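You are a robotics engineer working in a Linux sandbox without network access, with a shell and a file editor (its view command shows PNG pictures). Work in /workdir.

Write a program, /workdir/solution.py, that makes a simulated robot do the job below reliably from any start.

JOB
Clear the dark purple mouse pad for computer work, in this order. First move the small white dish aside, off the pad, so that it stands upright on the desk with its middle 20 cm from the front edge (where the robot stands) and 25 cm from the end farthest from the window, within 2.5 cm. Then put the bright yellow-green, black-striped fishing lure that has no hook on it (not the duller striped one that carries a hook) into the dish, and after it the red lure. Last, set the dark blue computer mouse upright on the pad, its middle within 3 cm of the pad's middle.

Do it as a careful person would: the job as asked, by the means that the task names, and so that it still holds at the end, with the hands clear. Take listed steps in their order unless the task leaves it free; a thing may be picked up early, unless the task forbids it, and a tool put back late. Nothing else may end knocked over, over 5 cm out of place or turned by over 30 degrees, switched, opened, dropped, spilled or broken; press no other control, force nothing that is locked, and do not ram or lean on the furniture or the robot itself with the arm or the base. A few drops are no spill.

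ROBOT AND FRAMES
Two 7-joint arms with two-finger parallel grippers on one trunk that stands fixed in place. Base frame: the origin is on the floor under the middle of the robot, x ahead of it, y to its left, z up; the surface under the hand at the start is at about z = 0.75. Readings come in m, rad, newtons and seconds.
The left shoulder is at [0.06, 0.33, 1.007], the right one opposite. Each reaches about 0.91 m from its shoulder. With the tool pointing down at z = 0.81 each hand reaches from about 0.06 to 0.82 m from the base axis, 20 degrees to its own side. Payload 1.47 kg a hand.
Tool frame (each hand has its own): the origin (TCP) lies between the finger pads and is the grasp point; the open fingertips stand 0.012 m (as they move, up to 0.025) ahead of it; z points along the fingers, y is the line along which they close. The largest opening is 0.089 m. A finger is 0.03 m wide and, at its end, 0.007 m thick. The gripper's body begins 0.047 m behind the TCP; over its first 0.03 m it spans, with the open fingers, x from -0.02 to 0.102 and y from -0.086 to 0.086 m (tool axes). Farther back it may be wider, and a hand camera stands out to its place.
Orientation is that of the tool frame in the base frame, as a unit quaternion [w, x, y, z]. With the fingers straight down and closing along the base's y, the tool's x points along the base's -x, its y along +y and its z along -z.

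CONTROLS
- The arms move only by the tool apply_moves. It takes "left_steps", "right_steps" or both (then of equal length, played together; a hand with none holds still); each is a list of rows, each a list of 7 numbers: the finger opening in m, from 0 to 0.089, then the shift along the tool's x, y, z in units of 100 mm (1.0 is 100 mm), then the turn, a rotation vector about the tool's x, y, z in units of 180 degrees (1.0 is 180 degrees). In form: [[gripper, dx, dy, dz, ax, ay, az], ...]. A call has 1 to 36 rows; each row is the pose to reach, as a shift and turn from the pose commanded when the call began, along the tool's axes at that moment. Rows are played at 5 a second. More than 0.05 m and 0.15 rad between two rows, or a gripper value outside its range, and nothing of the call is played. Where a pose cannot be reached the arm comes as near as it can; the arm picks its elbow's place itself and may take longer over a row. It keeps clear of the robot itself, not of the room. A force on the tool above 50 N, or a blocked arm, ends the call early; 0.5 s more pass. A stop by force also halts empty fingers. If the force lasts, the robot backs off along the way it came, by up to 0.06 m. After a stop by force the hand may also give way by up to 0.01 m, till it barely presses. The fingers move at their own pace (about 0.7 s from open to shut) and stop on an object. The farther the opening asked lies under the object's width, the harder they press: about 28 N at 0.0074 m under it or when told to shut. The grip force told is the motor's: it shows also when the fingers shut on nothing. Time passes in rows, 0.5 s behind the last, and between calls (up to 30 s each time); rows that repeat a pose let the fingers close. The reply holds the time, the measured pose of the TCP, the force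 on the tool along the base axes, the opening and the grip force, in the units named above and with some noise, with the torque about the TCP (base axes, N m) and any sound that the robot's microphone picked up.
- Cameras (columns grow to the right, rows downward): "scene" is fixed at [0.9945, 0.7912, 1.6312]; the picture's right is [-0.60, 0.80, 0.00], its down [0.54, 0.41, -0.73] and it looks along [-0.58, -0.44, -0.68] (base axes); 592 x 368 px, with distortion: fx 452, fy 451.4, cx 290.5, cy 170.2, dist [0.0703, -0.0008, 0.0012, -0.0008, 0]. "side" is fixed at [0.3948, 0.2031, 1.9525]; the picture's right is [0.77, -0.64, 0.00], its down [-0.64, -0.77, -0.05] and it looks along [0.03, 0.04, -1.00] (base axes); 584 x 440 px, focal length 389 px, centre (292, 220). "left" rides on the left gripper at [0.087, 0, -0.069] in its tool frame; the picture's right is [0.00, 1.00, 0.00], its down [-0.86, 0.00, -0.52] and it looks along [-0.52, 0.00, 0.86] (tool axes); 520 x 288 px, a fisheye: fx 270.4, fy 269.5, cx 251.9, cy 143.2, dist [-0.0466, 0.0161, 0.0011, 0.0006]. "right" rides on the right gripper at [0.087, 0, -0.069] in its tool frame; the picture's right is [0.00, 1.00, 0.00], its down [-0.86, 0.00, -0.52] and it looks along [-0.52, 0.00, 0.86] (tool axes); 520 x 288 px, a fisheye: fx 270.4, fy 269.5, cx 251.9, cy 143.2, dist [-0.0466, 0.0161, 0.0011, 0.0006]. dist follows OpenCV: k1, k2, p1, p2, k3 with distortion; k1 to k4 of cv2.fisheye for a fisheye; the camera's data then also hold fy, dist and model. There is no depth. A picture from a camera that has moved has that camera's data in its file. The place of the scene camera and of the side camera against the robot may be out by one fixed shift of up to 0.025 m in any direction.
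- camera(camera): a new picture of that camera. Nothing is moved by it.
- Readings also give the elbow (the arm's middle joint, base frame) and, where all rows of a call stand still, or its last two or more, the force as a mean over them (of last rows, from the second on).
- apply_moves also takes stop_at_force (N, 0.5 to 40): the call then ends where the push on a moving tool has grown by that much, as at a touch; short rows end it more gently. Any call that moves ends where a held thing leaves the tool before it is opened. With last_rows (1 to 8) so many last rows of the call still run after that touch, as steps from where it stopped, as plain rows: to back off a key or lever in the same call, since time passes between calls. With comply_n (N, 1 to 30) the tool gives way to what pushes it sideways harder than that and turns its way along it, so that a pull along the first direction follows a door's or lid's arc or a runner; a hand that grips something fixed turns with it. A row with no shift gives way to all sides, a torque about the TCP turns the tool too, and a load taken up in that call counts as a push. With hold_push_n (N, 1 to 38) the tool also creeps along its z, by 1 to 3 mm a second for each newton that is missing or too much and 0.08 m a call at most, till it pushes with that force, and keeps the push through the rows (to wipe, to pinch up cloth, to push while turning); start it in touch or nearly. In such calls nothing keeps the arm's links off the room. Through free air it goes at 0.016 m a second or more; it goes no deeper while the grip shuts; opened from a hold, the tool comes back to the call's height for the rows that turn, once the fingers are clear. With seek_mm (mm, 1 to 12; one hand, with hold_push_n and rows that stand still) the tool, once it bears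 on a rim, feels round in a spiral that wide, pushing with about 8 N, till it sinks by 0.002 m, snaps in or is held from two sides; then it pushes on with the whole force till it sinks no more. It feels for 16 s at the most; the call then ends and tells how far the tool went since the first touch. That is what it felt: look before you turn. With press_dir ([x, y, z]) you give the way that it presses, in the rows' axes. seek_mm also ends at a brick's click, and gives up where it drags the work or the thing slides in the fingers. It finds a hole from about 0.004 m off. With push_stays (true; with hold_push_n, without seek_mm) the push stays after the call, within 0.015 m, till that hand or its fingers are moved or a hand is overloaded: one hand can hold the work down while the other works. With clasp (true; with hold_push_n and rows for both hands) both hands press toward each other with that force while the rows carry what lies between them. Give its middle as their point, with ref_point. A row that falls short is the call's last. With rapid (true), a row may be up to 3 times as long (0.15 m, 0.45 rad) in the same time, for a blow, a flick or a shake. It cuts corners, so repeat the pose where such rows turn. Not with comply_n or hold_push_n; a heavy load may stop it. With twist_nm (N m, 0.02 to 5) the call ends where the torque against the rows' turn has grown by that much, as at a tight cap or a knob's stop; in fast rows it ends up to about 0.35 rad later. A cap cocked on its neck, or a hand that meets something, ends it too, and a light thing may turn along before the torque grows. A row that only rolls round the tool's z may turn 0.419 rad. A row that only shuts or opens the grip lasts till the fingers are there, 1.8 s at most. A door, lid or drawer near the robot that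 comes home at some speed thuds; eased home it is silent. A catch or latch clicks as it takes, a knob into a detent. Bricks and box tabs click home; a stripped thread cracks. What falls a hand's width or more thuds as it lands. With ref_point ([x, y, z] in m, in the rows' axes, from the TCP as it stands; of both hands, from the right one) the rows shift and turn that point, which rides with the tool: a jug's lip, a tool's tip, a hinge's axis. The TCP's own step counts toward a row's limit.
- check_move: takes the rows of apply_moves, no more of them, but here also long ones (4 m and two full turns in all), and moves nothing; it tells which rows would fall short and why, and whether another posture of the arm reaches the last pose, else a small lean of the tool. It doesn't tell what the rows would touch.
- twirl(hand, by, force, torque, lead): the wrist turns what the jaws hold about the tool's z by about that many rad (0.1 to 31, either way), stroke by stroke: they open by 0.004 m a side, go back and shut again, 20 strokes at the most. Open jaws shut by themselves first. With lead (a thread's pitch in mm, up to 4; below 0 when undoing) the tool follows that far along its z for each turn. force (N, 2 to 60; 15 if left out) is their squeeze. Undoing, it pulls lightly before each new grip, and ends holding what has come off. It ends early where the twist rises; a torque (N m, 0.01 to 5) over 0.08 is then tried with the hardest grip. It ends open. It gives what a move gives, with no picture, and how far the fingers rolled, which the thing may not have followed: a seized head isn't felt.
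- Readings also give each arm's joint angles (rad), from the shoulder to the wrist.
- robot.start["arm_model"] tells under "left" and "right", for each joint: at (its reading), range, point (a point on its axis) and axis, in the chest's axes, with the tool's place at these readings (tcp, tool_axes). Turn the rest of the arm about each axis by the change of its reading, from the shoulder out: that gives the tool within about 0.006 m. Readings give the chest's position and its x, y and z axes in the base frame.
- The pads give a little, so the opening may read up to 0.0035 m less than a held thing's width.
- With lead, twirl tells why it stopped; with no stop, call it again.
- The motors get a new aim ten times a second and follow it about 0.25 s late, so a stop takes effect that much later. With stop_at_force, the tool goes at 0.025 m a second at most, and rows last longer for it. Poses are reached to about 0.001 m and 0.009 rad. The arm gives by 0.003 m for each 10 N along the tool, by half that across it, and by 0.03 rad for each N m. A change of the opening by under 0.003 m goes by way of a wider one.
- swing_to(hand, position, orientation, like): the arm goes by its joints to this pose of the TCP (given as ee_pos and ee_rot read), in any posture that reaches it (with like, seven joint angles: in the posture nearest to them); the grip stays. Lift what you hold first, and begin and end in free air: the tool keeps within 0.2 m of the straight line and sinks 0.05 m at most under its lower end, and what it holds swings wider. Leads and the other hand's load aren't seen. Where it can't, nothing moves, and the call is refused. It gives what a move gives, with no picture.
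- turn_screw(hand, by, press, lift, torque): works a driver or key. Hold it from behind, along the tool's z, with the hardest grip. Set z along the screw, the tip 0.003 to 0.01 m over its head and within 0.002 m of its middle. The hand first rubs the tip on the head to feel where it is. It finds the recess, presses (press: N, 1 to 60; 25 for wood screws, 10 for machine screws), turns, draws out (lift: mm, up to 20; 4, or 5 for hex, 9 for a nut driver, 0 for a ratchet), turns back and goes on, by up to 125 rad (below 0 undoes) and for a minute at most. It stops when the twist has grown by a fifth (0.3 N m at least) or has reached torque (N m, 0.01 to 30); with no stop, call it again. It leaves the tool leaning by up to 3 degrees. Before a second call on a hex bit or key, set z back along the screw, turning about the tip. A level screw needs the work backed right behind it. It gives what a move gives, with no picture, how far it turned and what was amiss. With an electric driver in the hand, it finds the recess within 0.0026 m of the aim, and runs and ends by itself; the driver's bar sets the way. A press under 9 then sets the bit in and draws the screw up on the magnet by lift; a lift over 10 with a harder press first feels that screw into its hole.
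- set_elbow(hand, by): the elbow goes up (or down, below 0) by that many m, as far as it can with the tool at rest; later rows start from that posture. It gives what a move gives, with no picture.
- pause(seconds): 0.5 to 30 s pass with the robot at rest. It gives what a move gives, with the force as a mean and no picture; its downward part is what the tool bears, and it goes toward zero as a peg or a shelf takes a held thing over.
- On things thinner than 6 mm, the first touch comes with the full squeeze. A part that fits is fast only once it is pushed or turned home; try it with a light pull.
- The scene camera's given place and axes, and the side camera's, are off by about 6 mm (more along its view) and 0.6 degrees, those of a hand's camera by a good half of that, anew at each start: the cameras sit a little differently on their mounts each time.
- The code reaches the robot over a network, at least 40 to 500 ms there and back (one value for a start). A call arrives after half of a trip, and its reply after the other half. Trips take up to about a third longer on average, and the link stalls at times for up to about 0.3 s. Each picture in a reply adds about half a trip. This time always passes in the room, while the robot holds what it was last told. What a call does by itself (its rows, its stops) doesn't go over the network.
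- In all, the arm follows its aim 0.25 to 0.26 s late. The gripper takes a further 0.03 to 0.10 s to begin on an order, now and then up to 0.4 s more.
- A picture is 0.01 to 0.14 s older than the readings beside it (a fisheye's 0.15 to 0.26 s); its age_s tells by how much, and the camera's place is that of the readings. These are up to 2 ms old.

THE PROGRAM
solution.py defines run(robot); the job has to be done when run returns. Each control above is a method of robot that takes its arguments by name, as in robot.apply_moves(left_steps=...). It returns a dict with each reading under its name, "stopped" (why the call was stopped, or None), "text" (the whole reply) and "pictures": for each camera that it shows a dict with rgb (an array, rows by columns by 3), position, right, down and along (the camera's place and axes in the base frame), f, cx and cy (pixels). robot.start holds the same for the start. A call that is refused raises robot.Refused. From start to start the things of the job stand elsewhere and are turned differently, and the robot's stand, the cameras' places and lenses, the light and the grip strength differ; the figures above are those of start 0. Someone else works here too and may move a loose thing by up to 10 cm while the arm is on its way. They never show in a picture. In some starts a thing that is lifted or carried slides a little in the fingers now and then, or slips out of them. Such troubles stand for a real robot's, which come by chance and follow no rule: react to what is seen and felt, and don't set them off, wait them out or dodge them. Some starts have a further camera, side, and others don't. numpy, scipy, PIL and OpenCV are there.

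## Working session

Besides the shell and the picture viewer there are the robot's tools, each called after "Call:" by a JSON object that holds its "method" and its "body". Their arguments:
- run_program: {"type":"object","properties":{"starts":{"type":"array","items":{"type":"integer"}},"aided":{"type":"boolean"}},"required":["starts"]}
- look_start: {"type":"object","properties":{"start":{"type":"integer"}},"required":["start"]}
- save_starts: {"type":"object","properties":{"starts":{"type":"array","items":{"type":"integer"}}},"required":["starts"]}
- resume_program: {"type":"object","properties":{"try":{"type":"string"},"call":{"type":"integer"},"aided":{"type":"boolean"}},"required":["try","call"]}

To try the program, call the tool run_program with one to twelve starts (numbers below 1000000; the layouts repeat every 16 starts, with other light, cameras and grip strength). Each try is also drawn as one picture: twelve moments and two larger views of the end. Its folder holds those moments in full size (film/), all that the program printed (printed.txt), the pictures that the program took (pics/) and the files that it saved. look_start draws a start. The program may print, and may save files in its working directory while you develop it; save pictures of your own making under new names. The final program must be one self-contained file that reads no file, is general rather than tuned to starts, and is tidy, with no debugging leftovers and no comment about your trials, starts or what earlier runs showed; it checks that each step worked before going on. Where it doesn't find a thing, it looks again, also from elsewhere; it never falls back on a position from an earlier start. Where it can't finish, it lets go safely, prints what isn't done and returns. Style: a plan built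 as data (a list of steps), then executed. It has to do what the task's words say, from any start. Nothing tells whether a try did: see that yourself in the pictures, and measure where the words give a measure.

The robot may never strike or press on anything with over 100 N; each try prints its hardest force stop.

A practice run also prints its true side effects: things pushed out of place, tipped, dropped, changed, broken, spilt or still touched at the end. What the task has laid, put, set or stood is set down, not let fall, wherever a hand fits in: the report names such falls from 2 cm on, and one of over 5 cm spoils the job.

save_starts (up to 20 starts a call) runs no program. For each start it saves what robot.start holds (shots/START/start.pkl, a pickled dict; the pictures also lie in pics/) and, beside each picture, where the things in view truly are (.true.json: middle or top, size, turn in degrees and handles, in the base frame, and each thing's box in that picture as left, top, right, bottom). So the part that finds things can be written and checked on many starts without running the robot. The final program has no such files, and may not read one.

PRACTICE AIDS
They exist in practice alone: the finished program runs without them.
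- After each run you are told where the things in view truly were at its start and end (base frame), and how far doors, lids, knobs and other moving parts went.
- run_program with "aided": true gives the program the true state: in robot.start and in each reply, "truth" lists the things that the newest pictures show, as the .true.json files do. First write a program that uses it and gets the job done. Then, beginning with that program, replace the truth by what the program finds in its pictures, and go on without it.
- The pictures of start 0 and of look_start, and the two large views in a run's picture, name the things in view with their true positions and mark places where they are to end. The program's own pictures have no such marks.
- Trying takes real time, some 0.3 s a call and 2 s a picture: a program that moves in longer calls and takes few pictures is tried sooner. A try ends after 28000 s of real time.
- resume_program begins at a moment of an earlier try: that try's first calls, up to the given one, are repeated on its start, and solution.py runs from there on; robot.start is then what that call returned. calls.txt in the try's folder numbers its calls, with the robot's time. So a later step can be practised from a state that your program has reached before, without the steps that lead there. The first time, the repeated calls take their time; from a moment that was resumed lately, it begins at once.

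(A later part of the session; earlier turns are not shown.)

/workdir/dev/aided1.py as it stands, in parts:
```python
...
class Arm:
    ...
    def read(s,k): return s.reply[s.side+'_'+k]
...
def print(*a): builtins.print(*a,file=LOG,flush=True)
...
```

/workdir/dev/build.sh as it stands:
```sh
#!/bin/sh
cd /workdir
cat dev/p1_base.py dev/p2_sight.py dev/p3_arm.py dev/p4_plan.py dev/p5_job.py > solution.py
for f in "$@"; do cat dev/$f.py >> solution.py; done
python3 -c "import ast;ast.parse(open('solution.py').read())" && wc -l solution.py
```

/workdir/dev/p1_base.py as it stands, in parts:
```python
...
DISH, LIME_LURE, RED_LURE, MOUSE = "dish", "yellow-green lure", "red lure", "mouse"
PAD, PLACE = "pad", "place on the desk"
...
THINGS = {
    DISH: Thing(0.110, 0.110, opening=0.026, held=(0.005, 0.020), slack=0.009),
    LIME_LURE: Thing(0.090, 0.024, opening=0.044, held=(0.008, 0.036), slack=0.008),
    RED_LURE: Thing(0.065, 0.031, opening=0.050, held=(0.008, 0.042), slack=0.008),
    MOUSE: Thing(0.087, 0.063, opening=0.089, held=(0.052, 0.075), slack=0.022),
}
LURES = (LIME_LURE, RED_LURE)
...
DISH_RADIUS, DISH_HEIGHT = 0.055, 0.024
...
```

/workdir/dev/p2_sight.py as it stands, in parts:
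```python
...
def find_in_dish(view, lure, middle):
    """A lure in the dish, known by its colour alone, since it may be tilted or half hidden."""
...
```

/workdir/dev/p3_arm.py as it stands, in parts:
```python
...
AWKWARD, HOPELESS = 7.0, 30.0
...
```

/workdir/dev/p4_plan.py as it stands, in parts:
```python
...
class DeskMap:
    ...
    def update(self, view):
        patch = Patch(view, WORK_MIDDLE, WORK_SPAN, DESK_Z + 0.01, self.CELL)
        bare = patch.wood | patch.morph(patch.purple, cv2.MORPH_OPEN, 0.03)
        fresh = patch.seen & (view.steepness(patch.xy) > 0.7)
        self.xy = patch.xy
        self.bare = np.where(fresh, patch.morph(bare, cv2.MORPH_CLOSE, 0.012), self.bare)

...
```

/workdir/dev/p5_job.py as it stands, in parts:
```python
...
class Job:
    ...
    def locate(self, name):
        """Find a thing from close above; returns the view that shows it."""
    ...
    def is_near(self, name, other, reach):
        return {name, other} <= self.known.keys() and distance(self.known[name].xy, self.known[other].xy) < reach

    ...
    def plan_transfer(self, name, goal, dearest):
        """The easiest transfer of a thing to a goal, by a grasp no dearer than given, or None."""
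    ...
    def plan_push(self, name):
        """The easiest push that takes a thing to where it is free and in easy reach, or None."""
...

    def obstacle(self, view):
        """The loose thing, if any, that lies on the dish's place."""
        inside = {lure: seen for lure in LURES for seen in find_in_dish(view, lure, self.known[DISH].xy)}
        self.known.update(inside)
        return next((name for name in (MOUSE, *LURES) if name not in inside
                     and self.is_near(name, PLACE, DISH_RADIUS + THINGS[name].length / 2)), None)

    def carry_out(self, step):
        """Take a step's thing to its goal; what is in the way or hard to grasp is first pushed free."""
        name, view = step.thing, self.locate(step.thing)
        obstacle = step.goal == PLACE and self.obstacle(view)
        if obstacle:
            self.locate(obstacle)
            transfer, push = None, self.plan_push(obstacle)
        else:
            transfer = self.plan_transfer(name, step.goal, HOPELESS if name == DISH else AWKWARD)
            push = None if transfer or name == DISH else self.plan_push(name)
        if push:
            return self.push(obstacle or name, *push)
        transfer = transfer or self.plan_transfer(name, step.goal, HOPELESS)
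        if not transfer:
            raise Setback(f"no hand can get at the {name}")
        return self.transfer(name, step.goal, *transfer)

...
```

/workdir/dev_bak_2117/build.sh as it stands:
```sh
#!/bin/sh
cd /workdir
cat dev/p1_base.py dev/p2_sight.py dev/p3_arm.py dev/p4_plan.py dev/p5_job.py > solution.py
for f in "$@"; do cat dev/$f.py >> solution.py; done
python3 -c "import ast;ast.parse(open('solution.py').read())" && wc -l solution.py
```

```bash
cd /workdir && cut -c1-220 runs/021_start51/log.txt | sed -n 14,52p; echo -----; cut -c1-220 runs/021_start50/log.txt | sed -n 1,40p
```

```text
is_done dish True
  spot dish [0.393 -0.046] h 0 sc 1.55 err 5
  spot yellow-green lure [0.257 0.103] h 2 sc 1.46 err 5
is_done yellow-green lure False
  spot yellow-green lure [0.255 0.099] h 1 sc 1.45 err 8
PLAN call 36 yellow-green lure dish ('right', '[0.255 0.099 0.773 0.018 0.000 0.000]', '[0.356 -0.003 0.813 0.201 0.000 0.000]', '[0.390 -0.037 0.789 0.262 0.000 0.000]', 'strain 0.3 0.0')
  low yellow-green lure pic 10 sc 1.58 err 4
  took w 0.0234 dz 0.0020 [0.262 0.104 0.756] yaw -174.0 tilt 4 [-1.  -0.6  2.2  2.2  0.8  0.8  0.6]
  carried w 0.0234 [0.263 0.103 0.796] yaw -174.0 tilt 4 [-1.  -0.5  2.   2.2  0.7  0.8  0.6]
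  carried w 0.0234 [0.360 -0.003 0.794] yaw -163.0 tilt 4 [-1.1 -0.4  2.   2.3  0.6  0.7  0.2]
  let go [0.345 0.014 0.756] yaw -161.0 tilt 1
SHORT dropped [0.345 0.014 0.756] yaw -161.0 tilt 1 [0.397 -0.048 0.762] yaw -75.0 tilt 0
  spot place on the desk [0.391 -0.047] h -0 sc 1.28 err 9
  spot dish [0.393 -0.043] h 0 sc 1.55 err 7
is_done dish True
  spot dish [0.393 -0.046] h 0 sc 1.55 err 5
  spot yellow-green lure [0.338 0.014] h 20 sc 1.38 err 7
is_done yellow-green lure False
  spot yellow-green lure [0.338 0.012] h 18 sc 1.47 err 7
PLAN call 56 yellow-green lure dish ('right', '[0.327 0.008 0.773 0.314 0.000 0.000]', '[0.365 -0.031 0.813 0.471 0.000 0.000]', '[0.377 -0.044 0.789 0.524 0.000 0.000]', 'strain 0.1 0.0')
  low yellow-green lure pic 14 sc 1.53 err 4
  took w 0.0232 dz 0.0020 [0.344 0.016 0.757] yaw -160.0 tilt 7 [-0.   0.4  0.9  2.3 -0.6  0.6  1. ]
  carried w 0.0232 [0.345 0.016 0.796] yaw -160.0 tilt 7 [-0.2  0.3  1.1  2.3 -0.4  0.7  0.9]
  carried w 0.0232 [0.390 -0.037 0.794] yaw -148.0 tilt 7 [-0.4  0.3  1.1  2.4 -0.4  0.7  0.5]
  spot dish [0.443 -0.115] h 0 sc 1.55 err 3
  carried w 0.0232 [0.344 0.016 0.796] yaw -159.0 tilt 10 [-0.2  0.3  1.1  2.3 -0.4  0.7  0.9]
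  set down dz 0.0023 [0.344 0.017 0.756] yaw -159.0 tilt 1
  let go [0.344 0.017 0.756] yaw -159.0 tilt 1
  spot place on the desk [0.393 -0.048] h -0 sc 1.28 err 8
  spot dish [0.442 -0.112] h 0 sc 1.55 err 6
is_done dish False
  spot dish [0.442 -0.114] h 0 sc 1.55 err 5
  spot yellow-green lure [0.338 0.014] h 19 sc 1.47 err 6
PUSH call 80 yellow-green lure ('left', '[0.361 -0.025 0.777 -1.047 0.000 0.000]', '[0.320 0.046 0.777 -1.047 0.000 0.000]', 'strain 0.0 0.0')
  low yellow-green lure pic 19 None
  pushed [0.307 0.070 0.756] yaw -143.0 tilt 1
  spot place on the desk [0.392 -0.048] h -0 sc 1.28 err 8
  spot dish [0.442 -0.112] h 0 sc 1.55 err 6
is_done dish False
-----
  spot place on the desk [0.391 -0.102] h -1 sc 1.28 err 9
  spot dish none pic 4 [0.710 0.105]
is_done dish False
  spot dish [0.704 0.103] h 0 sc 1.55 err 6
PLAN call 17 dish place on the desk ('right', '[0.688 0.041 0.784 -0.262 0.873 0.000]', '[0.465 -0.114 0.822 -0.065 0.873 0.000]', '[0.391 -0.165 0.781 -0.000 0.873 0.000]', 'strain 0.1 0.0')
  low dish pic 6 sc 1.12 err 12
  let go [0.709 0.109 0.765] yaw -89.0 tilt 0
  spot place on the desk [0.391 -0.104] h -0 sc 1.28 err 10
  spot dish none pic 7 [0.709 0.109]
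is_done dish False
  spot dish [0.703 0.106] h 0 sc 1.55 err 7
PLAN call 31 dish place on the desk ('right', '[0.703 0.043 0.784 -0.000 0.873 0.000]', '[0.469 -0.115 0.822 -0.000 0.873 0.000]', '[0.391 -0.167 0.781 -0.000 0.873 0.000]', 'strain 0.2 0.0')
  low dish pic 9 sc 1.08 err 13
  took w 0.0128 dz 0.0000 [0.707 0.109 0.766] yaw -87.0 tilt 3 [-0.2  1.4  1.   1.2 -0.2  0.7  0.2]
  carried w 0.0128 [0.707 0.109 0.806] yaw -87.0 tilt 3 [-0.2  1.3  1.1  1.2 -0.2  0.7  0.3]
  carried w 0.0128 [0.394 -0.100 0.804] yaw -87.0 tilt 3 [-1.6  1.   1.4  2.7 -0.3  0.4  0.1]
  set down dz -0.0004 [0.396 -0.101 0.762] yaw -88.0 tilt 0
  let go [0.396 -0.101 0.762] yaw -88.0 tilt 0
  spot place on the desk [0.392 -0.102] h -0 sc 1.28 err 9
  spot dish [0.392 -0.100] h 0 sc 1.55 err 5
is_done dish True
  spot dish [0.391 -0.104] h 0 sc 1.55 err 5
  spot yellow-green lure none pic 11 [0.231 0.193]
is_done yellow-green lure False
  spot yellow-green lure [0.229 0.185] h 44 sc 1.44 err 8
PLAN call 50 yellow-green lure dish ('right', '[0.229 0.185 0.773 0.776 0.000 0.000]', '[0.281 0.030 0.813 0.781 0.000 0.000]', '[0.384 -0.097 0.789 0.785 0.000 0.000]', 'strain 0.0 0.0')
  low yellow-green lure pic 13 sc 1.55 err 7
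  took w 0.0233 dz 0.0020 [0.232 0.192 0.756] yaw -134.0 tilt 1 [ 0.6  0.7  0.7  1.9 -0.6  0.8  0.9]
  carried w 0.0233 [0.232 0.192 0.796] yaw -134.0 tilt 1 [ 0.6  0.6  0.8  1.9 -0.5  0.9  0.8]
  carried w 0.0233 [0.353 -0.051 0.794] yaw -134.0 tilt 1 [-0.1  0.1  0.9  2.5 -0.1  0.6  0. ]
  let go [0.349 -0.043 0.756] yaw -159.0 tilt 1
SHORT dropped [0.349 -0.043 0.756] yaw -159.0 tilt 1 [0.396 -0.101 0.762] yaw -88.0 tilt 0
  spot place on the desk [0.391 -0.103] h -0 sc 1.28 err 9
  spot dish [0.391 -0.099] h 0 sc 1.55 err 5
is_done dish True
  spot dish [0.392 -0.104] h 0 sc 1.55 err 5
  spot yellow-green lure [0.341 -0.046] h 22 sc 1.41 err 8
is_done yellow-green lure False
  spot yellow-green lure [0.344 -0.049] h 20 sc 1.40 err 8
PLAN call 69 yellow-green lure dish None
```

```bash
cd /workdir && sed -n 15,34p runs/021_start50/calls.txt | cut -c1-260; ls runs/021_start50; cat dev/tail.py | head -120
```

```text
15 38.2 s apply_moves
16 38.5 s camera
17 39.2 s check_move
18 44.6 s apply_moves
19 47.4 s apply_moves
20 47.6 s camera
21 51.5 s apply_moves
22 53.5 s apply_moves
23 55.2 s apply_moves
24 57.2 s apply_moves
25 59.1 s apply_moves
26 61.8 s swing_to
27 66.4 s apply_moves
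28 66.6 s camera
29 70.6 s apply_moves
30 70.8 s camera
31 71.6 s check_move
32 76.8 s apply_moves
33 79.5 s apply_moves
34 79.7 s camera
calls.txt
data2.pkl
film
film.png
log.txt
pics
printed.txt
solution.py


# ================================================================ dev logging
import pickle, traceback, time as _time
_LOG = open("log.txt", "w"); _DATA = []; _T = {}
def _log(*a): print(*a, file=_LOG, flush=True)
_TN = {DISH: "trinket dish", LIME_LURE: "lime lure", RED_LURE: "red lure", MOUSE: "computer mouse", PAD: "mouse pad"}
def _f(p): return "[" + " ".join("%.3f" % v for v in p) + "]"
def _truth(name):
    if name == PLACE:
        return np.array(_T["desk front"]["top"][:2]) + [0.065, -0.37] if "desk front" in _T else None
    return np.array(_T[_TN[name]]["centre"][:2]) if _TN[name] in _T else None
def _state(name):
    t = _T.get(_TN[name]); return "" if not t else "%s yaw %s tilt %s" % (_f(t["centre"]), t["yaw"], t["tilt"])
class _Spy:
    def __init__(s, robot): s.r = robot; s.start = robot.start; s.Refused = robot.Refused; s.note(robot.start); s.n = 0; s.clock = 0
    def note(s, r):
        _T.update({t["name"]: t for t in r.get("truth", [])}); s.clock = r.get("clock", 0); return r
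    def __getattr__(s, k):
        def call(**kw):
            r = s.note(getattr(s.r, k)(**kw)); s.n += 1
            if k == "check_move" and "short" in r["text"]: _log("   check:", r["text"][:150])
            if r.get("stopped") and "as much as was asked" not in r["stopped"]: _log("   STOP call", s.n, r["stopped"])
            return r
        return call
def _wrapm(cls, name, after):
    old = getattr(cls, name)
    def new(self, *a, **k):
        r = old(self, *a, **k); after(self, r, *a, **k); return r
    setattr(cls, name, new)
def _spot(self, r, view, name, xy):
    t = _truth(name)
    if _DATA: _DATA[-1]["asked"].append((name, xy, r))
    if r: s = self.known[name]; _log("  spot", name, _f(s.xy), "h %.0f sc %.2f" % (np.degrees(s.heading), s.score), "" if t is None else "err %.0f" % (1000 * distance(s.xy, t)))
    else: _log("  spot", name, "none", "pic", len(_DATA) - 1, "" if t is None else _f(t))
_wrapm(Job, "spot", _spot)
_wrapm(Arm, "look", lambda self, r: _DATA.append(dict(tag=str(self.robot.n), cam=self.side, pic=r.picture, known=dict(_T), asked=[], at=self.measured(), width=self.width)))
_wrapm(Job, "is_done", lambda self, r, step: _log("is_done", step.thing, r))
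_wrapm(Job, "plan_push", lambda self, r, name: _log("PUSH call", self.robot.n, name, r and (r.arm.side, _f(r.first), _f(r.last), "strain %.1f %.1f" % (r.arm.strain(r.first), r.arm.strain(r.last)))))
_wrapm(Job, "push", lambda self, r, name, *a: _log("  pushed", _state(name)))
def _sight(self, r, view, name, xy):
    import inspect
    if inspect.stack()[2].function == "approach":
        t = _truth(name); _log("  low", name, "pic", len(_DATA) - 1, r and "sc %.2f err %s" % (r.score, t is not None and "%.0f" % (1000 * distance(r.xy, t))))
_wrapm(Job, "sight", _sight)
_wrapm(Job, "plan_transfer", lambda self, r, name, goal, d: _log("PLAN call", self.robot.n, name, goal, r and (r.arm.side, _f(r.grasp), _f(r.via), _f(r.release), "strain %.1f %.1f" % (r.arm.strain(r.grasp), r.arm.strain(r.release)))))
_wrapm(Job, "take", lambda self, r, name, arm, g: _log("  took w %.4f dz %.4f" % (arm.width, arm.at[2] - g[2]), _state(name), np.round(arm.reply[arm.side + "_joint angles"], 1)))
_wrapm(Job, "carry", lambda self, r, name, arm, *p, **k: _log("  carried w %.4f" % arm.width, _state(name), np.round(arm.reply[arm.side + "_joint angles"], 1)))
_wrapm(Job, "set_down", lambda self, r, name, arm, e, l: _log("  set down dz %.4f" % (arm.at[2] - e), _state(name)))
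_wrapm(Job, "let_go", lambda self, r, name, *a: _log("  let go", _state(name)))
_wrapm(Arm, "move", lambda self, r, *p, **k: r or k.get("touch") or _log("   SHORT", _f(p[-1]), _f(self.at)))
_run = run
def run(robot):
    spy = _Spy(robot); t0 = _time.process_time()
    try: _run(spy)
    except Exception: _log(traceback.format_exc()); raise
    finally:
        _log("calls", spy.n, "clock", spy.clock, "cpu %.0f" % (_time.process_time() - t0)); pickle.dump(_DATA, open("data2.pkl", "wb"))
```

```bash
cd /workdir && cat > solution.py <<'E'
def run(robot):
    print(robot.start["text"][:900])
    print([ (t["name"], t.get("centre"), t.get("tilt")) for t in robot.start.get("truth", []) if "dish" in t["name"]])
    r = robot.pause(seconds=1.0)
    print(r["right_grip_width"], r["right_finger_force"])
    p = robot.camera(camera="right")
E
echo ok
```

```text
ok
```

Call:
{"method": "resume_program", "body": {"try": "021_start50", "call": 22, "aided": true}}

```text
start 50: the program ran to its end; ended at 54 s after 2 calls; force stops 0; side effects: dish is still touched; picture: runs/022_start50/film.png
truly, at the start (base frame, m): trinket dish middle [0.71, 0.105, 0.765], turned -90.0 degrees; desk front top [0.335, 0.27, 0.75], turned -90.0 degrees; lime lure middle [0.231, 0.193, 0.756], turned -135.0 degrees; red lure middle [0.599, -0.093, 0.756], turned -128.0 degrees; computer mouse middle [0.35, 0.097, 0.769], turned -100.0 degrees; mouse pad middle [0.71, 0.105, 0.751], turned -91.0 degrees; scroll wheel middle [0.374, 0.093, 0.771], turned to 0.0 degrees (shut 0.0, open 360.0); scale hook middle [0.531, 0.267, 0.757], turned to -0.1 degrees (shut -100.0, open 100.0); battery lid middle [0.6, 0.265, 0.778], turned to -0.0 degrees (shut 0.0, open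 120.0); scale unit button middle [0.648, 0.247, 0.78], slid to -0.0 (shut 0.0, open 0.002); scale zero button middle [0.648, 0.265, 0.78], slid to -0.0 (shut 0.0, open 0.002); scale power button middle [0.649, 0.282, 0.78], slid to -0.0 (shut 0.0, open 0.002); fish scale middle [0.655, 0.265, 0.764], turned -91.0 degrees; pliers middle [0.743, -0.252, 0.758], turned -82.0 degrees; treble hook middle [0.608, 0.446, 0.757], turned 175.0 degrees; small link pack middle [0.667, 0.415, 0.754], turned -77.0 degrees
truly, at the end (base frame, m): trinket dish middle [0.709, 0.106, 0.768], turned -89.0 degrees; desk front top [0.335, 0.27, 0.75], turned -90.0 degrees; lime lure middle [0.231, 0.193, 0.756], turned -135.0 degrees; red lure middle [0.599, -0.093, 0.756], turned -128.0 degrees; computer mouse middle [0.35, 0.097, 0.769], turned -100.0 degrees; mouse pad middle [0.71, 0.105, 0.751], turned -91.0 degrees; pen middle [0.854, 0.081, 0.755], turned -98.0 degrees; scale unit button middle [0.648, 0.247, 0.78], slid to -0.0 (shut 0.0, open 0.002); mug middle [0.909, 0.042, 0.795], turned -70.0 degrees; fish scale middle [0.655, 0.265, 0.764], turned -91.0 degrees; scale zero button middle [0.648, 0.265, 0.78], slid to -0.0 (shut 0.0, open 0.002); battery lid middle [0.6, 0.265, 0.778], turned to -0.0 degrees (shut 0.0, open 120.0); scale power button middle [0.649, 0.282, 0.78], slid to -0.0 (shut 0.0, open 0.002); written note middle [0.922, 0.1, 0.75]; scale hook middle [0.531, 0.267, 0.757], turned to -0.1 degrees (shut -100.0, open 100.0); pliers middle [0.743, -0.252, 0.758], turned -82.0 degrees
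truly, parts that move: scroll wheel turns from 0 (shut) to 360 (open) degrees: 0 at the start, 0 to 0 on the way, 0 at the end; scale hook turns from -100 (shut) to 100 (open) degrees: -0.1 at the start, -0.1 to -0.1 on the way, -0.1 at the end; battery lid turns from 0 (shut) to 120 (open) degrees: -0 at the start, -0 to -0 on the way, -0 at the end; scale unit button slides from 0 (shut) to 2 (open) mm: -0 at the start, -0 to -0 on the way, -0 at the end; scale zero button slides from 0 (shut) to 2 (open) mm: -0 at the start, -0 to -0 on the way, -0 at the end; scale power button slides from 0 (shut) to 2 (open) mm: -0 at the start, -0 to -0 on the way, -0 at the end; tackle box catch turns from 0 (shut) to 30 (open) degrees: -0 at the start, -0 to -0 on the way, -0 at the end; link pack lid turns from 0 (shut) to 170 (open) degrees: -0 at the start, -0 to -0 on the way, -0 at the end
clock: 51.8
left_ee_pos: [0.2799, 0.5999, 1.0801]
left_ee_rot: [0.0, 0.904, 0.427, -0.001]
left_contact_force: [-0.6, 0.8, 0.3]
left_mean force: [-0.03, 0.05, 0.1]
left_wrist_torque: [0.02, 0.02, -0.01]
left_grip_width: 0.0888
left_finger_force: 0.0
left_joint angles: [-0.871, -0.438, -0.012, 2.138, -0.005, 1.443, 0.002]
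left_elbow: [0.0114, 0.2707, 1.2968]
right_ee_pos: [0.6875, 0.042, 0.7868]
right_ee_rot: [-0.421, 0.898, -0.117, 0.056]
right_contact_force: [-0.1, 1.1, 3.4]
right_mean force: [-0.24, 0.48, 1.98]
right_wrist_torque: [0.08, 0.01, 0.01]
right_grip_width: 0.0039
right_finger_force: 26.5
right_joint angles: [-0.295, 1.25, 0.972, 1.538, -0.239, 0.269, 0.475]
right_elbow: [0.3497, -0.3723, 1.0696]
right joints allow a turn about the tool's z of: [3.316, -4.014]
chest position: [-0.0, 0.0, 1.007]
chest axes: [[1.0, 0.0, 0.0001], [0.0, 1.0, 0.0], [-0.0001, 0.0, 1.0]]
[('trinket dish', [0.709, 0.106, 0.768], 8)]
0.0039 26.1
```

```bash
cd /workdir && cp -r dev dev_bak_2330 && python3 - <<'E'
import re
p='dev/p5_job.py'
s=open(p).read()
old=s[s.index('    def obstacle(self, view):'):s.index('        if push:\n')]
new='''    def obstacle(self, view):
        """The loose thing, if any, that lies on the dish's place."""
        inside = {lure: seen for lure in LURES for seen in find_in_dish(view, lure, self.known[DISH].xy)}
        self.known.update(inside)
        for name in (MOUSE, *LURES):
            reach = DISH_RADIUS + THINGS[name].length / 2
            if name not in inside and self.is_near(name, PLACE, reach):
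                self.locate(name)
                if self.is_near(name, PLACE, reach):
                    return name
        return None

    def carry_out(self, step):
        """Take a step's thing to its goal; what is in the way or hard to grasp is first pushed free."""
        name, view = step.thing, self.locate(step.thing)
        obstacle = step.goal == PLACE and self.obstacle(view)
        if obstacle:
            transfer, push = None, self.plan_push(obstacle)
        else:
            transfer = self.plan_transfer(name, step.goal, HOPELESS if name == DISH else AWKWARD)
            push = None if transfer or name == DISH else self.plan_push(name)
'''
s=s.replace(old,new)
open(p,'w').write(s)
p='dev/p2_sight.py'
s=open(p).read().rstrip('\n')+'\n'
open(p,'w').write(s)
E
head -5 dev/p3_arm.py | cat -A | cut -c1-80; dev/build.sh; grep -n -B4 -A1 -- "------ moving" solution.py; python3 -m pyflakes solution.py 2>&1 | head; python3 - <<'E'
import ast,re
s=open('/workdir/solution.py').read()
t=ast.parse(s)
names=set()
for n in ast.walk(t):
    if isinstance(n,(ast.FunctionDef,ast.ClassDef)): names.add(n.name)
for n in t.body:
    if isinstance(n,ast.Assign):
        for x in ast.walk(n.targets[0]):
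            if isinstance(x,ast.Name): names.add(x.id)
for n in sorted(names):
    if len(re.findall(r'\b'+n+r'\b',s))<2: print('unused',n)
print(max(len(l) for l in s.splitlines()))
E
```

```text
$
$
# ---------------------------------------------------------------- moving$
$
SHOULDER = np.array([0.06, 0.33, 1.007])$
950 solution.py
352-    found = [s for s in FINDERS[name](view, middle, span) if s.score > LIKELY]
353-    return sorted(found, key=lambda s: -s.score)
354-
355-
356:# ---------------------------------------------------------------- moving
357-
python3.13: No module named pyflakes
unused run
118
```

Call:
{"method": "run_program", "body": {"starts": [208,209,210,211,212,213,214,215], "aided": false}}

```text
start 208: the program ran to its end; ended at 245 s after 109 calls; force stops 0; side effects: none; picture: runs/023_start208/film.png
truly, at the start (base frame, m): trinket dish middle [0.71, 0.155, 0.765], turned -90.0 degrees; desk front top [0.335, 0.32, 0.75], turned -90.0 degrees; lime lure middle [0.236, 0.257, 0.756], turned 89.0 degrees; red lure middle [0.664, -0.153, 0.756], turned 10.0 degrees; computer mouse middle [0.402, 0.227, 0.769], turned 29.0 degrees; mouse pad middle [0.71, 0.155, 0.751], turned -91.0 degrees; scroll wheel middle [0.39, 0.249, 0.771], turned to 0.0 degrees (shut 0.0, open 360.0); scale hook middle [0.531, 0.317, 0.757], turned to -0.1 degrees (shut -100.0, open 100.0); scale ring middle [0.558, 0.316, 0.764], turned to 15.1 degrees (shut -100.0, open 100.0); battery lid middle [0.6, 0.315, 0.778], turned to -0.0 degrees (shut 0.0, open 120.0); scale unit button middle [0.648, 0.297, 0.78], slid to -0.0 (shut 0.0, open 0.002); scale zero button middle [0.648, 0.315, 0.78], slid to -0.0 (shut 0.0, open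 0.002); scale power button middle [0.649, 0.332, 0.78], slid to -0.0 (shut 0.0, open 0.002); fish scale middle [0.655, 0.315, 0.764], turned -91.0 degrees; pliers middle [0.743, -0.202, 0.758], turned -82.0 degrees; tackle box catch middle [0.802, -0.19, 0.779], turned to -0.0 degrees (shut 0.0, open 30.0)
truly, at the end (base frame, m): trinket dish middle [0.394, -0.049, 0.762], turned -73.0 degrees; desk front top [0.335, 0.32, 0.75], turned -90.0 degrees; lime lure middle [0.404, -0.058, 0.769], turned 57.0 degrees; red lure middle [0.379, -0.038, 0.764], turned 57.0 degrees; computer mouse middle [0.711, 0.153, 0.771], turned 49.0 degrees; mouse pad middle [0.71, 0.155, 0.751], turned -91.0 degrees
truly, parts that move: scroll wheel turns from 0 (shut) to 360 (open) degrees: 0 at the start, 0 to 0 on the way, 0 at the end; scale hook turns from -100 (shut) to 100 (open) degrees: -0.1 at the start, -0.1 to -0.1 on the way, -0.1 at the end; scale ring turns from -100 (shut) to 100 (open) degrees: 15.1 at the start, 15.1 to 15.1 on the way, 15.1 at the end; battery lid turns from 0 (shut) to 120 (open) degrees: -0 at the start, -0 to -0 on the way, -0 at the end; scale unit button slides from 0 (shut) to 2 (open) mm: -0 at the start, -0 to -0 on the way, -0 at the end; scale zero button slides from 0 (shut) to 2 (open) mm: -0 at the start, -0 to -0 on the way, -0 at the end; scale power button slides from 0 (shut) to 2 (open) mm: -0 at the start, -0 to -0 on the way, -0 at the end; tackle box catch turns from 0 (shut) to 30 (open) degrees: -0 at the start, -0 to -0 on the way, -0 at the end
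dish -> place on the desk: done
yellow-green lure -> dish: done
red lure -> dish: done
mouse -> pad: done

start 209: the program ran to its end; ended at 298 s after 148 calls; force stops 0; side effects: none; picture: runs/023_start209/film.png
truly, at the start (base frame, m): trinket dish middle [0.71, 0.055, 0.765], turned -90.0 degrees; desk front top [0.335, 0.22, 0.75], turned -90.0 degrees; lime lure middle [0.436, 0.326, 0.756], turned -79.0 degrees; red lure middle [0.596, -0.331, 0.756], turned 32.0 degrees; computer mouse middle [0.32, 0.076, 0.769], turned 122.0 degrees; mouse pad middle [0.71, 0.055, 0.751], turned -91.0 degrees; scale hook middle [0.531, 0.217, 0.757], turned to -0.1 degrees (shut -100.0, open 100.0); load stem middle [0.568, 0.216, 0.764], slid to -0.0 (shut -0.001, open 0.006); battery lid middle [0.6, 0.215, 0.778], turned to -0.0 degrees (shut 0.0, open 120.0); scale zero button middle [0.648, 0.215, 0.78], slid to -0.0 (shut 0.0, open 0.002); scale power button middle [0.649, 0.232, 0.78], slid to -0.0 (shut 0.0, open 0.002); scale unit button middle [0.648, 0.197, 0.78], slid to -0.0 (shut 0.0, open 0.002); fish scale middle [0.655, 0.215, 0.764], turned -91.0 degrees; treble hook middle [0.608, 0.396, 0.757], turned 175.0 degrees; pliers middle [0.743, -0.302, 0.758], turned -82.0 degrees; scroll wheel middle [0.299, 0.063, 0.771], turned to 0.0 degrees (shut 0.0, open 360.0)
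truly, at the end (base frame, m): trinket dish middle [0.405, -0.148, 0.762], turned -91.0 degrees; desk front top [0.335, 0.22, 0.75], turned -90.0 degrees; lime lure middle [0.395, -0.145, 0.768], turned -74.0 degrees; red lure middle [0.42, -0.142, 0.764], turned 103.0 degrees; computer mouse middle [0.708, 0.056, 0.771], turned 120.0 degrees; mouse pad middle [0.709, 0.055, 0.751], turned -91.0 degrees
truly, parts that move: scale hook turns from -100 (shut) to 100 (open) degrees: -0.1 at the start, -0.1 to -0.1 on the way, -0.1 at the end; load stem slides from -1 (shut) to 6 (open) mm: -0 at the start, -0 to -0 on the way, -0 at the end; battery lid turns from 0 (shut) to 120 (open) degrees: -0 at the start, -0 to -0 on the way, -0 at the end; scale zero button slides from 0 (shut) to 2 (open) mm: -0 at the start, -0 to -0 on the way, -0 at the end; scale power button slides from 0 (shut) to 2 (open) mm: -0 at the start, -0 to -0 on the way, -0 at the end; scale unit button slides from 0 (shut) to 2 (open) mm: -0 at the start, -0 to -0 on the way, -0 at the end; scroll wheel turns from 0 (shut) to 360 (open) degrees: 0 at the start, 0 to 0 on the way, 0 at the end; tackle box catch turns from 0 (shut) to 30 (open) degrees: -0 at the start, -0 to -0 on the way, -0 at the end
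Trying anew: the mouse is no longer seen as it lay.
Trying anew: stopped in row 6 (right hand): the held thing left the tool; the commanded pose is now the measured one.
dish -> place on the desk: done
yellow-green lure -> dish: done
red lure -> dish: done
mouse -> pad: done

start 210: the program ran to its end; ended at 286 s after 147 calls; force stops 0; side effects: none; picture: runs/023_start210/film.png
truly, at the start (base frame, m): trinket dish middle [0.709, 0.106, 0.765], turned -90.0 degrees; desk front top [0.335, 0.27, 0.75], turned -90.0 degrees; lime lure middle [0.231, 0.193, 0.756], turned -135.0 degrees; red lure middle [0.599, -0.093, 0.756], turned -128.0 degrees; computer mouse middle [0.35, 0.097, 0.769], turned -100.0 degrees; mouse pad middle [0.709, 0.106, 0.751], turned -90.0 degrees; scroll wheel middle [0.374, 0.093, 0.771], turned to 0.0 degrees (shut 0.0, open 360.0); scale hook middle [0.531, 0.267, 0.757], turned to -0.1 degrees (shut -100.0, open 100.0); battery lid middle [0.6, 0.266, 0.778], turned to -0.0 degrees (shut 0.0, open 120.0); scale unit button middle [0.648, 0.248, 0.78], slid to -0.0 (shut 0.0, open 0.002); scale zero button middle [0.648, 0.265, 0.78], slid to -0.0 (shut 0.0, open 0.002); scale power button middle [0.649, 0.283, 0.78], slid to -0.0 (shut 0.0, open 0.002); pliers middle [0.743, -0.252, 0.758], turned -82.0 degrees; fish scale middle [0.655, 0.265, 0.764], turned -91.0 degrees; tackle box catch middle [0.802, -0.24, 0.779], turned to -0.0 degrees (shut 0.0, open 30.0); treble hook middle [0.608, 0.446, 0.757], turned 175.0 degrees
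truly, at the end (base frame, m): trinket dish middle [0.403, -0.101, 0.762], turned -75.0 degrees; desk front top [0.335, 0.27, 0.75], turned -90.0 degrees; lime lure middle [0.391, -0.088, 0.77], turned -126.0 degrees; red lure middle [0.416, -0.114, 0.764], turned -129.0 degrees; computer mouse middle [0.706, 0.102, 0.771], turned -103.0 degrees; mouse pad middle [0.71, 0.106, 0.751], turned -90.0 degrees
truly, parts that move: scroll wheel turns from 0 (shut) to 360 (open) degrees: 0 at the start, 0 to 0 on the way, 0 at the end; scale hook turns from -100 (shut) to 100 (open) degrees: -0.1 at the start, -0.1 to -0.1 on the way, -0.1 at the end; battery lid turns from 0 (shut) to 120 (open) degrees: -0 at the start, -0 to -0 on the way, -0 at the end; scale unit button slides from 0 (shut) to 2 (open) mm: -0 at the start, -0 to -0 on the way, -0 at the end; scale zero button slides from 0 (shut) to 2 (open) mm: -0 at the start, -0 to -0 on the way, -0 at the end; scale power button slides from 0 (shut) to 2 (open) mm: -0 at the start, -0 to -0 on the way, -0 at the end; tackle box catch turns from 0 (shut) to 30 (open) degrees: -0 at the start, -0 to -0 on the way, -0 at the end; link pack lid turns from 0 (shut) to 170 (open) degrees: -0 at the start, -0 to -0 on the way, -0 at the end
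Trying anew: stopped in row 14 (left hand): the held thing left the tool; the commanded pose is now the measured one.
dish -> place on the desk: done
yellow-green lure -> dish: done
red lure -> dish: done
mouse -> pad: done

start 211: the program ran to its end; ended at 251 s after 130 calls; force stops 0; side effects: none; picture: runs/023_start211/film.png
truly, at the start (base frame, m): trinket dish middle [0.709, 0.156, 0.765], turned -90.0 degrees; desk front top [0.335, 0.32, 0.75], turned -90.0 degrees; lime lure middle [0.262, 0.102, 0.756], turned -176.0 degrees; red lure middle [0.542, -0.127, 0.756], turned 16.0 degrees; computer mouse middle [0.42, 0.3, 0.769], turned 106.0 degrees; mouse pad middle [0.709, 0.156, 0.751], turned -90.0 degrees; scale hook middle [0.531, 0.317, 0.757], turned to -0.1 degrees (shut -100.0, open 100.0); scroll wheel middle [0.396, 0.293, 0.771], turned to 0.0 degrees (shut 0.0, open 360.0); battery lid middle [0.6, 0.316, 0.778], turned to -0.0 degrees (shut 0.0, open 120.0); scale unit button middle [0.648, 0.298, 0.78], slid to -0.0 (shut 0.0, open 0.002); scale zero button middle [0.648, 0.315, 0.78], slid to -0.0 (shut 0.0, open 0.002); scale power button middle [0.649, 0.333, 0.78], slid to -0.0 (shut 0.0, open 0.002); fish scale middle [0.655, 0.315, 0.764], turned -91.0 degrees; treble hook middle [0.608, 0.496, 0.757], turned 175.0 degrees; small link pack middle [0.667, 0.466, 0.754], turned -77.0 degrees; treble hook middle [0.6, 0.546, 0.757], turned 170.0 degrees
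truly, at the end (base frame, m): trinket dish middle [0.408, -0.05, 0.762], turned -79.0 degrees; desk front top [0.335, 0.32, 0.75], turned -90.0 degrees; lime lure middle [0.404, -0.035, 0.77], turned -162.0 degrees; red lure middle [0.414, -0.064, 0.764], turned 21.0 degrees; computer mouse middle [0.71, 0.16, 0.771], turned 101.0 degrees; mouse pad middle [0.71, 0.156, 0.751], turned -91.0 degrees
truly, parts that move: scale hook turns from -100 (shut) to 100 (open) degrees: -0.1 at the start, -0.1 to -0.1 on the way, -0.1 at the end; scroll wheel turns from 0 (shut) to 360 (open) degrees: 0 at the start, 0 to 0 on the way, -0 at the end; battery lid turns from 0 (shut) to 120 (open) degrees: -0 at the start, -0 to -0 on the way, -0 at the end; scale unit button slides from 0 (shut) to 2 (open) mm: -0 at the start, -0 to -0 on the way, -0 at the end; scale zero button slides from 0 (shut) to 2 (open) mm: -0 at the start, -0 to -0 on the way, -0 at the end; scale power button slides from 0 (shut) to 2 (open) mm: -0 at the start, -0 to -0 on the way, -0 at the end; tackle box catch turns from 0 (shut) to 30 (open) degrees: -0 at the start, -0 to -0 on the way, -0 at the end; link pack lid turns from 0 (shut) to 170 (open) degrees: -0 at the start, -0 to -0 on the way, -0 at the end
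Trying anew: the mouse is no longer seen as it lay.
dish -> place on the desk: done
yellow-green lure -> dish: done
red lure -> dish: done
mouse -> pad: done

start 212: the program ran to its end; ended at 228 s after 125 calls; force stops 0; side effects: none; picture: runs/023_start212/film.png
truly, at the start (base frame, m): trinket dish middle [0.71, 0.055, 0.765], turned -90.0 degrees; desk front top [0.335, 0.22, 0.75], turned -90.0 degrees; lime lure middle [0.24, 0.044, 0.756], turned 11.0 degrees; red lure middle [0.533, -0.211, 0.756], turned 131.0 degrees; computer mouse middle [0.453, 0.083, 0.769], turned -57.0 degrees; mouse pad middle [0.71, 0.055, 0.751], turned -91.0 degrees; charging cord middle [0.61, 0.765, 0.755]; lamp shade middle [0.764, 0.699, 0.999], turned to -0.0 degrees (shut -35.0, open 50.0); earphone lead middle [0.692, 0.626, 0.751]; earbud middle [0.685, 0.737, 0.756], turned 125.0 degrees; left earbud cord middle [0.706, 0.679, 0.753]; shad lure middle [0.634, 0.431, 0.757], turned -99.0 degrees; micro usb plug middle [0.724, 0.754, 0.754], turned 80.0 degrees; perch lure middle [0.721, 0.516, 0.757], turned -81.0 degrees; right earbud cord middle [0.754, 0.607, 0.752]; microphone jack middle [0.751, 0.73, 0.753], turned -52.0 degrees
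truly, at the end (base frame, m): trinket dish middle [0.405, -0.142, 0.762], turned -89.0 degrees; desk front top [0.335, 0.22, 0.75], turned -90.0 degrees; lime lure middle [0.409, -0.163, 0.77], turned 24.0 degrees; red lure middle [0.395, -0.123, 0.765], turned -163.0 degrees; computer mouse middle [0.705, 0.045, 0.771], turned -45.0 degrees; mouse pad middle [0.71, 0.056, 0.751], turned -91.0 degrees
truly, parts that move: lamp shade turns from -35 (shut) to 50 (open) degrees: -0 at the start, -0 to -0 on the way, -0 at the end; scroll wheel turns from 0 (shut) to 360 (open) degrees: 0 at the start, 0 to 0 on the way, -0 at the end; scale hook turns from -100 (shut) to 100 (open) degrees: -0.1 at the start, -0.1 to -0.1 on the way, -0.1 at the end; battery lid turns from 0 (shut) to 120 (open) degrees: -0 at the start, -0 to -0 on the way, -0 at the end; scale power button slides from 0 (shut) to 2 (open) mm: -0 at the start, -0 to -0 on the way, -0 at the end; scale zero button slides from 0 (shut) to 2 (open) mm: -0 at the start, -0 to -0 on the way, -0 at the end; scale unit button slides from 0 (shut) to 2 (open) mm: -0 at the start, -0 to -0 on the way, -0 at the end; link pack lid turns from 0 (shut) to 170 (open) degrees: -0 at the start, -0 to -0 on the way, -0 at the end
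Trying anew: the mouse is no longer seen as it lay.
dish -> place on the desk: done
yellow-green lure -> dish: done
red lure -> dish: done
mouse -> pad: done

start 213: the program ran to its end; ended at 320 s after 134 calls; force stops 0; side effects: none; picture: runs/023_start213/film.png
truly, at the start (base frame, m): trinket dish middle [0.71, 0.155, 0.765], turned -90.0 degrees; desk front top [0.335, 0.32, 0.75], turned -90.0 degrees; lime lure middle [0.309, 0.326, 0.756], turned 128.0 degrees; red lure middle [0.534, -0.118, 0.756], turned 86.0 degrees; computer mouse middle [0.412, 0.36, 0.769], turned 106.0 degrees; mouse pad middle [0.71, 0.155, 0.751], turned -91.0 degrees; scroll wheel middle [0.388, 0.353, 0.771], turned to 0.0 degrees (shut 0.0, open 360.0); scale hook middle [0.531, 0.317, 0.757], turned to -0.1 degrees (shut -100.0, open 100.0); battery lid middle [0.6, 0.315, 0.778], turned to -0.0 degrees (shut 0.0, open 120.0); scale zero button middle [0.648, 0.315, 0.78], slid to -0.0 (shut 0.0, open 0.002); scale unit button middle [0.648, 0.297, 0.78], slid to -0.0 (shut 0.0, open 0.002); scale power button middle [0.649, 0.332, 0.78], slid to -0.0 (shut 0.0, open 0.002); fish scale middle [0.655, 0.315, 0.764], turned -91.0 degrees; small link pack middle [0.667, 0.465, 0.754], turned -77.0 degrees; treble hook middle [0.601, 0.546, 0.757], turned 170.0 degrees; shad lure middle [0.634, 0.531, 0.757], turned -99.0 degrees
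truly, at the end (base frame, m): trinket dish middle [0.401, -0.051, 0.762], turned -103.0 degrees; desk front top [0.335, 0.32, 0.75], turned -90.0 degrees; lime lure middle [0.41, -0.031, 0.77], turned 131.0 degrees; red lure middle [0.384, -0.058, 0.764], turned 127.0 degrees; computer mouse middle [0.712, 0.163, 0.771], turned 102.0 degrees; mouse pad middle [0.71, 0.155, 0.751], turned -91.0 degrees
truly, parts that move: scroll wheel turns from 0 (shut) to 360 (open) degrees: 0 at the start, 0 to 0 on the way, -0 at the end; scale hook turns from -100 (shut) to 100 (open) degrees: -0.1 at the start, -0.1 to -0.1 on the way, -0.1 at the end; battery lid turns from 0 (shut) to 120 (open) degrees: -0 at the start, -0 to -0 on the way, -0 at the end; scale zero button slides from 0 (shut) to 2 (open) mm: -0 at the start, -0 to -0 on the way, -0 at the end; scale unit button slides from 0 (shut) to 2 (open) mm: -0 at the start, -0 to -0 on the way, -0 at the end; scale power button slides from 0 (shut) to 2 (open) mm: -0 at the start, -0 to -0 on the way, -0 at the end; tackle box catch turns from 0 (shut) to 30 (open) degrees: -0 at the start, -0 to -0 on the way, -0 at the end; link pack lid turns from 0 (shut) to 170 (open) degrees: -0 at the start, -0 to -0 on the way, -0 at the end
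Trying anew: the mouse is no longer seen as it lay.
dish -> place on the desk: done
yellow-green lure -> dish: done
red lure -> dish: done
mouse -> pad: done

start 214: the program ran to its end; ended at 284 s after 146 calls; force stops 0; side effects: none; picture: runs/023_start214/film.png
truly, at the start (base frame, m): trinket dish middle [0.71, 0.055, 0.765], turned -90.0 degrees; desk front top [0.335, 0.22, 0.75], turned -90.0 degrees; lime lure middle [0.26, 0.082, 0.756], turned -62.0 degrees; red lure middle [0.686, -0.123, 0.756], turned 93.0 degrees; computer mouse middle [0.268, -0.05, 0.769], turned -78.0 degrees; mouse pad middle [0.71, 0.055, 0.751], turned -91.0 degrees; scale hook middle [0.531, 0.217, 0.757], turned to -0.1 degrees (shut -100.0, open 100.0); battery lid middle [0.6, 0.215, 0.778], turned to -0.0 degrees (shut 0.0, open 120.0); scale unit button middle [0.648, 0.197, 0.78], slid to -0.0 (shut 0.0, open 0.002); scale zero button middle [0.648, 0.215, 0.78], slid to -0.0 (shut 0.0, open 0.002); scale power button middle [0.649, 0.232, 0.78], slid to -0.0 (shut 0.0, open 0.002); fish scale middle [0.655, 0.215, 0.764], turned -91.0 degrees; scroll wheel middle [0.292, -0.045, 0.771], turned to 0.0 degrees (shut 0.0, open 360.0); small link pack middle [0.667, 0.365, 0.754], turned -77.0 degrees; shad lure middle [0.634, 0.431, 0.757], turned -99.0 degrees; link pack lid middle [0.703, 0.371, 0.76], turned to -0.0 degrees (shut 0.0, open 170.0)
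truly, at the end (base frame, m): trinket dish middle [0.406, -0.148, 0.762], turned -88.0 degrees; desk front top [0.335, 0.22, 0.75], turned -90.0 degrees; lime lure middle [0.382, -0.156, 0.77], turned -55.0 degrees; red lure middle [0.414, -0.132, 0.765], turned 120.0 degrees; computer mouse middle [0.707, 0.059, 0.771], turned -62.0 degrees; mouse pad middle [0.709, 0.055, 0.751], turned -90.0 degrees
truly, parts that move: scale hook turns from -100 (shut) to 100 (open) degrees: -0.1 at the start, -0.1 to -0.1 on the way, -0.1 at the end; battery lid turns from 0 (shut) to 120 (open) degrees: -0 at the start, -0 to -0 on the way, -0 at the end; scale unit button slides from 0 (shut) to 2 (open) mm: -0 at the start, -0 to -0 on the way, -0 at the end; scale zero button slides from 0 (shut) to 2 (open) mm: -0 at the start, -0 to -0 on the way, -0 at the end; scale power button slides from 0 (shut) to 2 (open) mm: -0 at the start, -0 to -0 on the way, -0 at the end; scroll wheel turns from 0 (shut) to 360 (open) degrees: 0 at the start, 0 to 0 on the way, -0 at the end; link pack lid turns from 0 (shut) to 170 (open) degrees: -0 at the start, -0 to -0 on the way, -0 at the end; load stem slides from -1 (shut) to 6 (open) mm: -0 at the start, -0 to -0 on the way, -0 at the end
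Trying anew: stopped in row 6 (right hand): the held thing left the tool; the commanded pose is now the measured one.
dish -> place on the desk: done
yellow-green lure -> dish: done
red lure -> dish: done
mouse -> pad: done

start 215: the program ran to its end; ended at 316 s after 149 calls; force stops 0; side effects: none; picture: runs/023_start215/film.png
truly, at the start (base frame, m): trinket dish middle [0.71, 0.105, 0.765], turned -90.0 degrees; desk front top [0.335, 0.27, 0.75], turned -90.0 degrees; lime lure middle [0.254, 0.266, 0.756], turned -40.0 degrees; red lure middle [0.502, -0.064, 0.756], turned -90.0 degrees; computer mouse middle [0.331, 0.07, 0.769], turned 17.0 degrees; mouse pad middle [0.71, 0.105, 0.751], turned -91.0 degrees; pliers middle [0.743, -0.252, 0.758], turned -82.0 degrees; tackle box catch middle [0.802, -0.24, 0.779], turned to -0.0 degrees (shut 0.0, open 30.0); scroll wheel middle [0.324, 0.093, 0.771], turned to 0.0 degrees (shut 0.0, open 360.0); scale hook middle [0.531, 0.267, 0.757], turned to -0.1 degrees (shut -100.0, open 100.0); scale ring middle [0.557, 0.266, 0.764], turned to 15.1 degrees (shut -100.0, open 100.0); load stem middle [0.568, 0.266, 0.764], slid to -0.0 (shut -0.001, open 0.006); battery lid middle [0.6, 0.265, 0.778], turned to -0.0 degrees (shut 0.0, open 120.0); scale unit button middle [0.648, 0.247, 0.78], slid to -0.0 (shut 0.0, open 0.002); scale zero button middle [0.648, 0.265, 0.78], slid to -0.0 (shut 0.0, open 0.002); tackle box lid middle [0.874, -0.24, 0.788], turned to -0.0 degrees (shut 0.0, open 115.0)
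truly, at the end (base frame, m): trinket dish middle [0.403, -0.109, 0.762], turned -73.0 degrees; desk front top [0.335, 0.27, 0.75], turned -90.0 degrees; lime lure middle [0.393, -0.103, 0.769], turned -120.0 degrees; red lure middle [0.417, -0.12, 0.764], turned -120.0 degrees; computer mouse middle [0.71, 0.105, 0.771], turned 47.0 degrees; mouse pad middle [0.71, 0.106, 0.751], turned -91.0 degrees
truly, parts that move: tackle box catch turns from 0 (shut) to 30 (open) degrees: -0 at the start, -0 to -0 on the way, -0 at the end; scroll wheel turns from 0 (shut) to 360 (open) degrees: 0 at the start, 0 to 0 on the way, 0 at the end; scale hook turns from -100 (shut) to 100 (open) degrees: -0.1 at the start, -0.1 to -0.1 on the way, -0.1 at the end; scale ring turns from -100 (shut) to 100 (open) degrees: 15.1 at the start, 15.1 to 15.1 on the way, 15.1 at the end; load stem slides from -1 (shut) to 6 (open) mm: -0 at the start, -0 to -0 on the way, -0 at the end; battery lid turns from 0 (shut) to 120 (open) degrees: -0 at the start, -0 to -0 on the way, -0 at the end; scale unit button slides from 0 (shut) to 2 (open) mm: -0 at the start, -0 to -0 on the way, -0 at the end; scale zero button slides from 0 (shut) to 2 (open) mm: -0 at the start, -0 to -0 on the way, -0 at the end
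Trying anew: stopped in row 16 (left hand): the held thing left the tool; the commanded pose is now the measured one.
dish -> place on the desk: done
yellow-green lure -> dish: done
red lure -> dish: done
mouse -> pad: done
```

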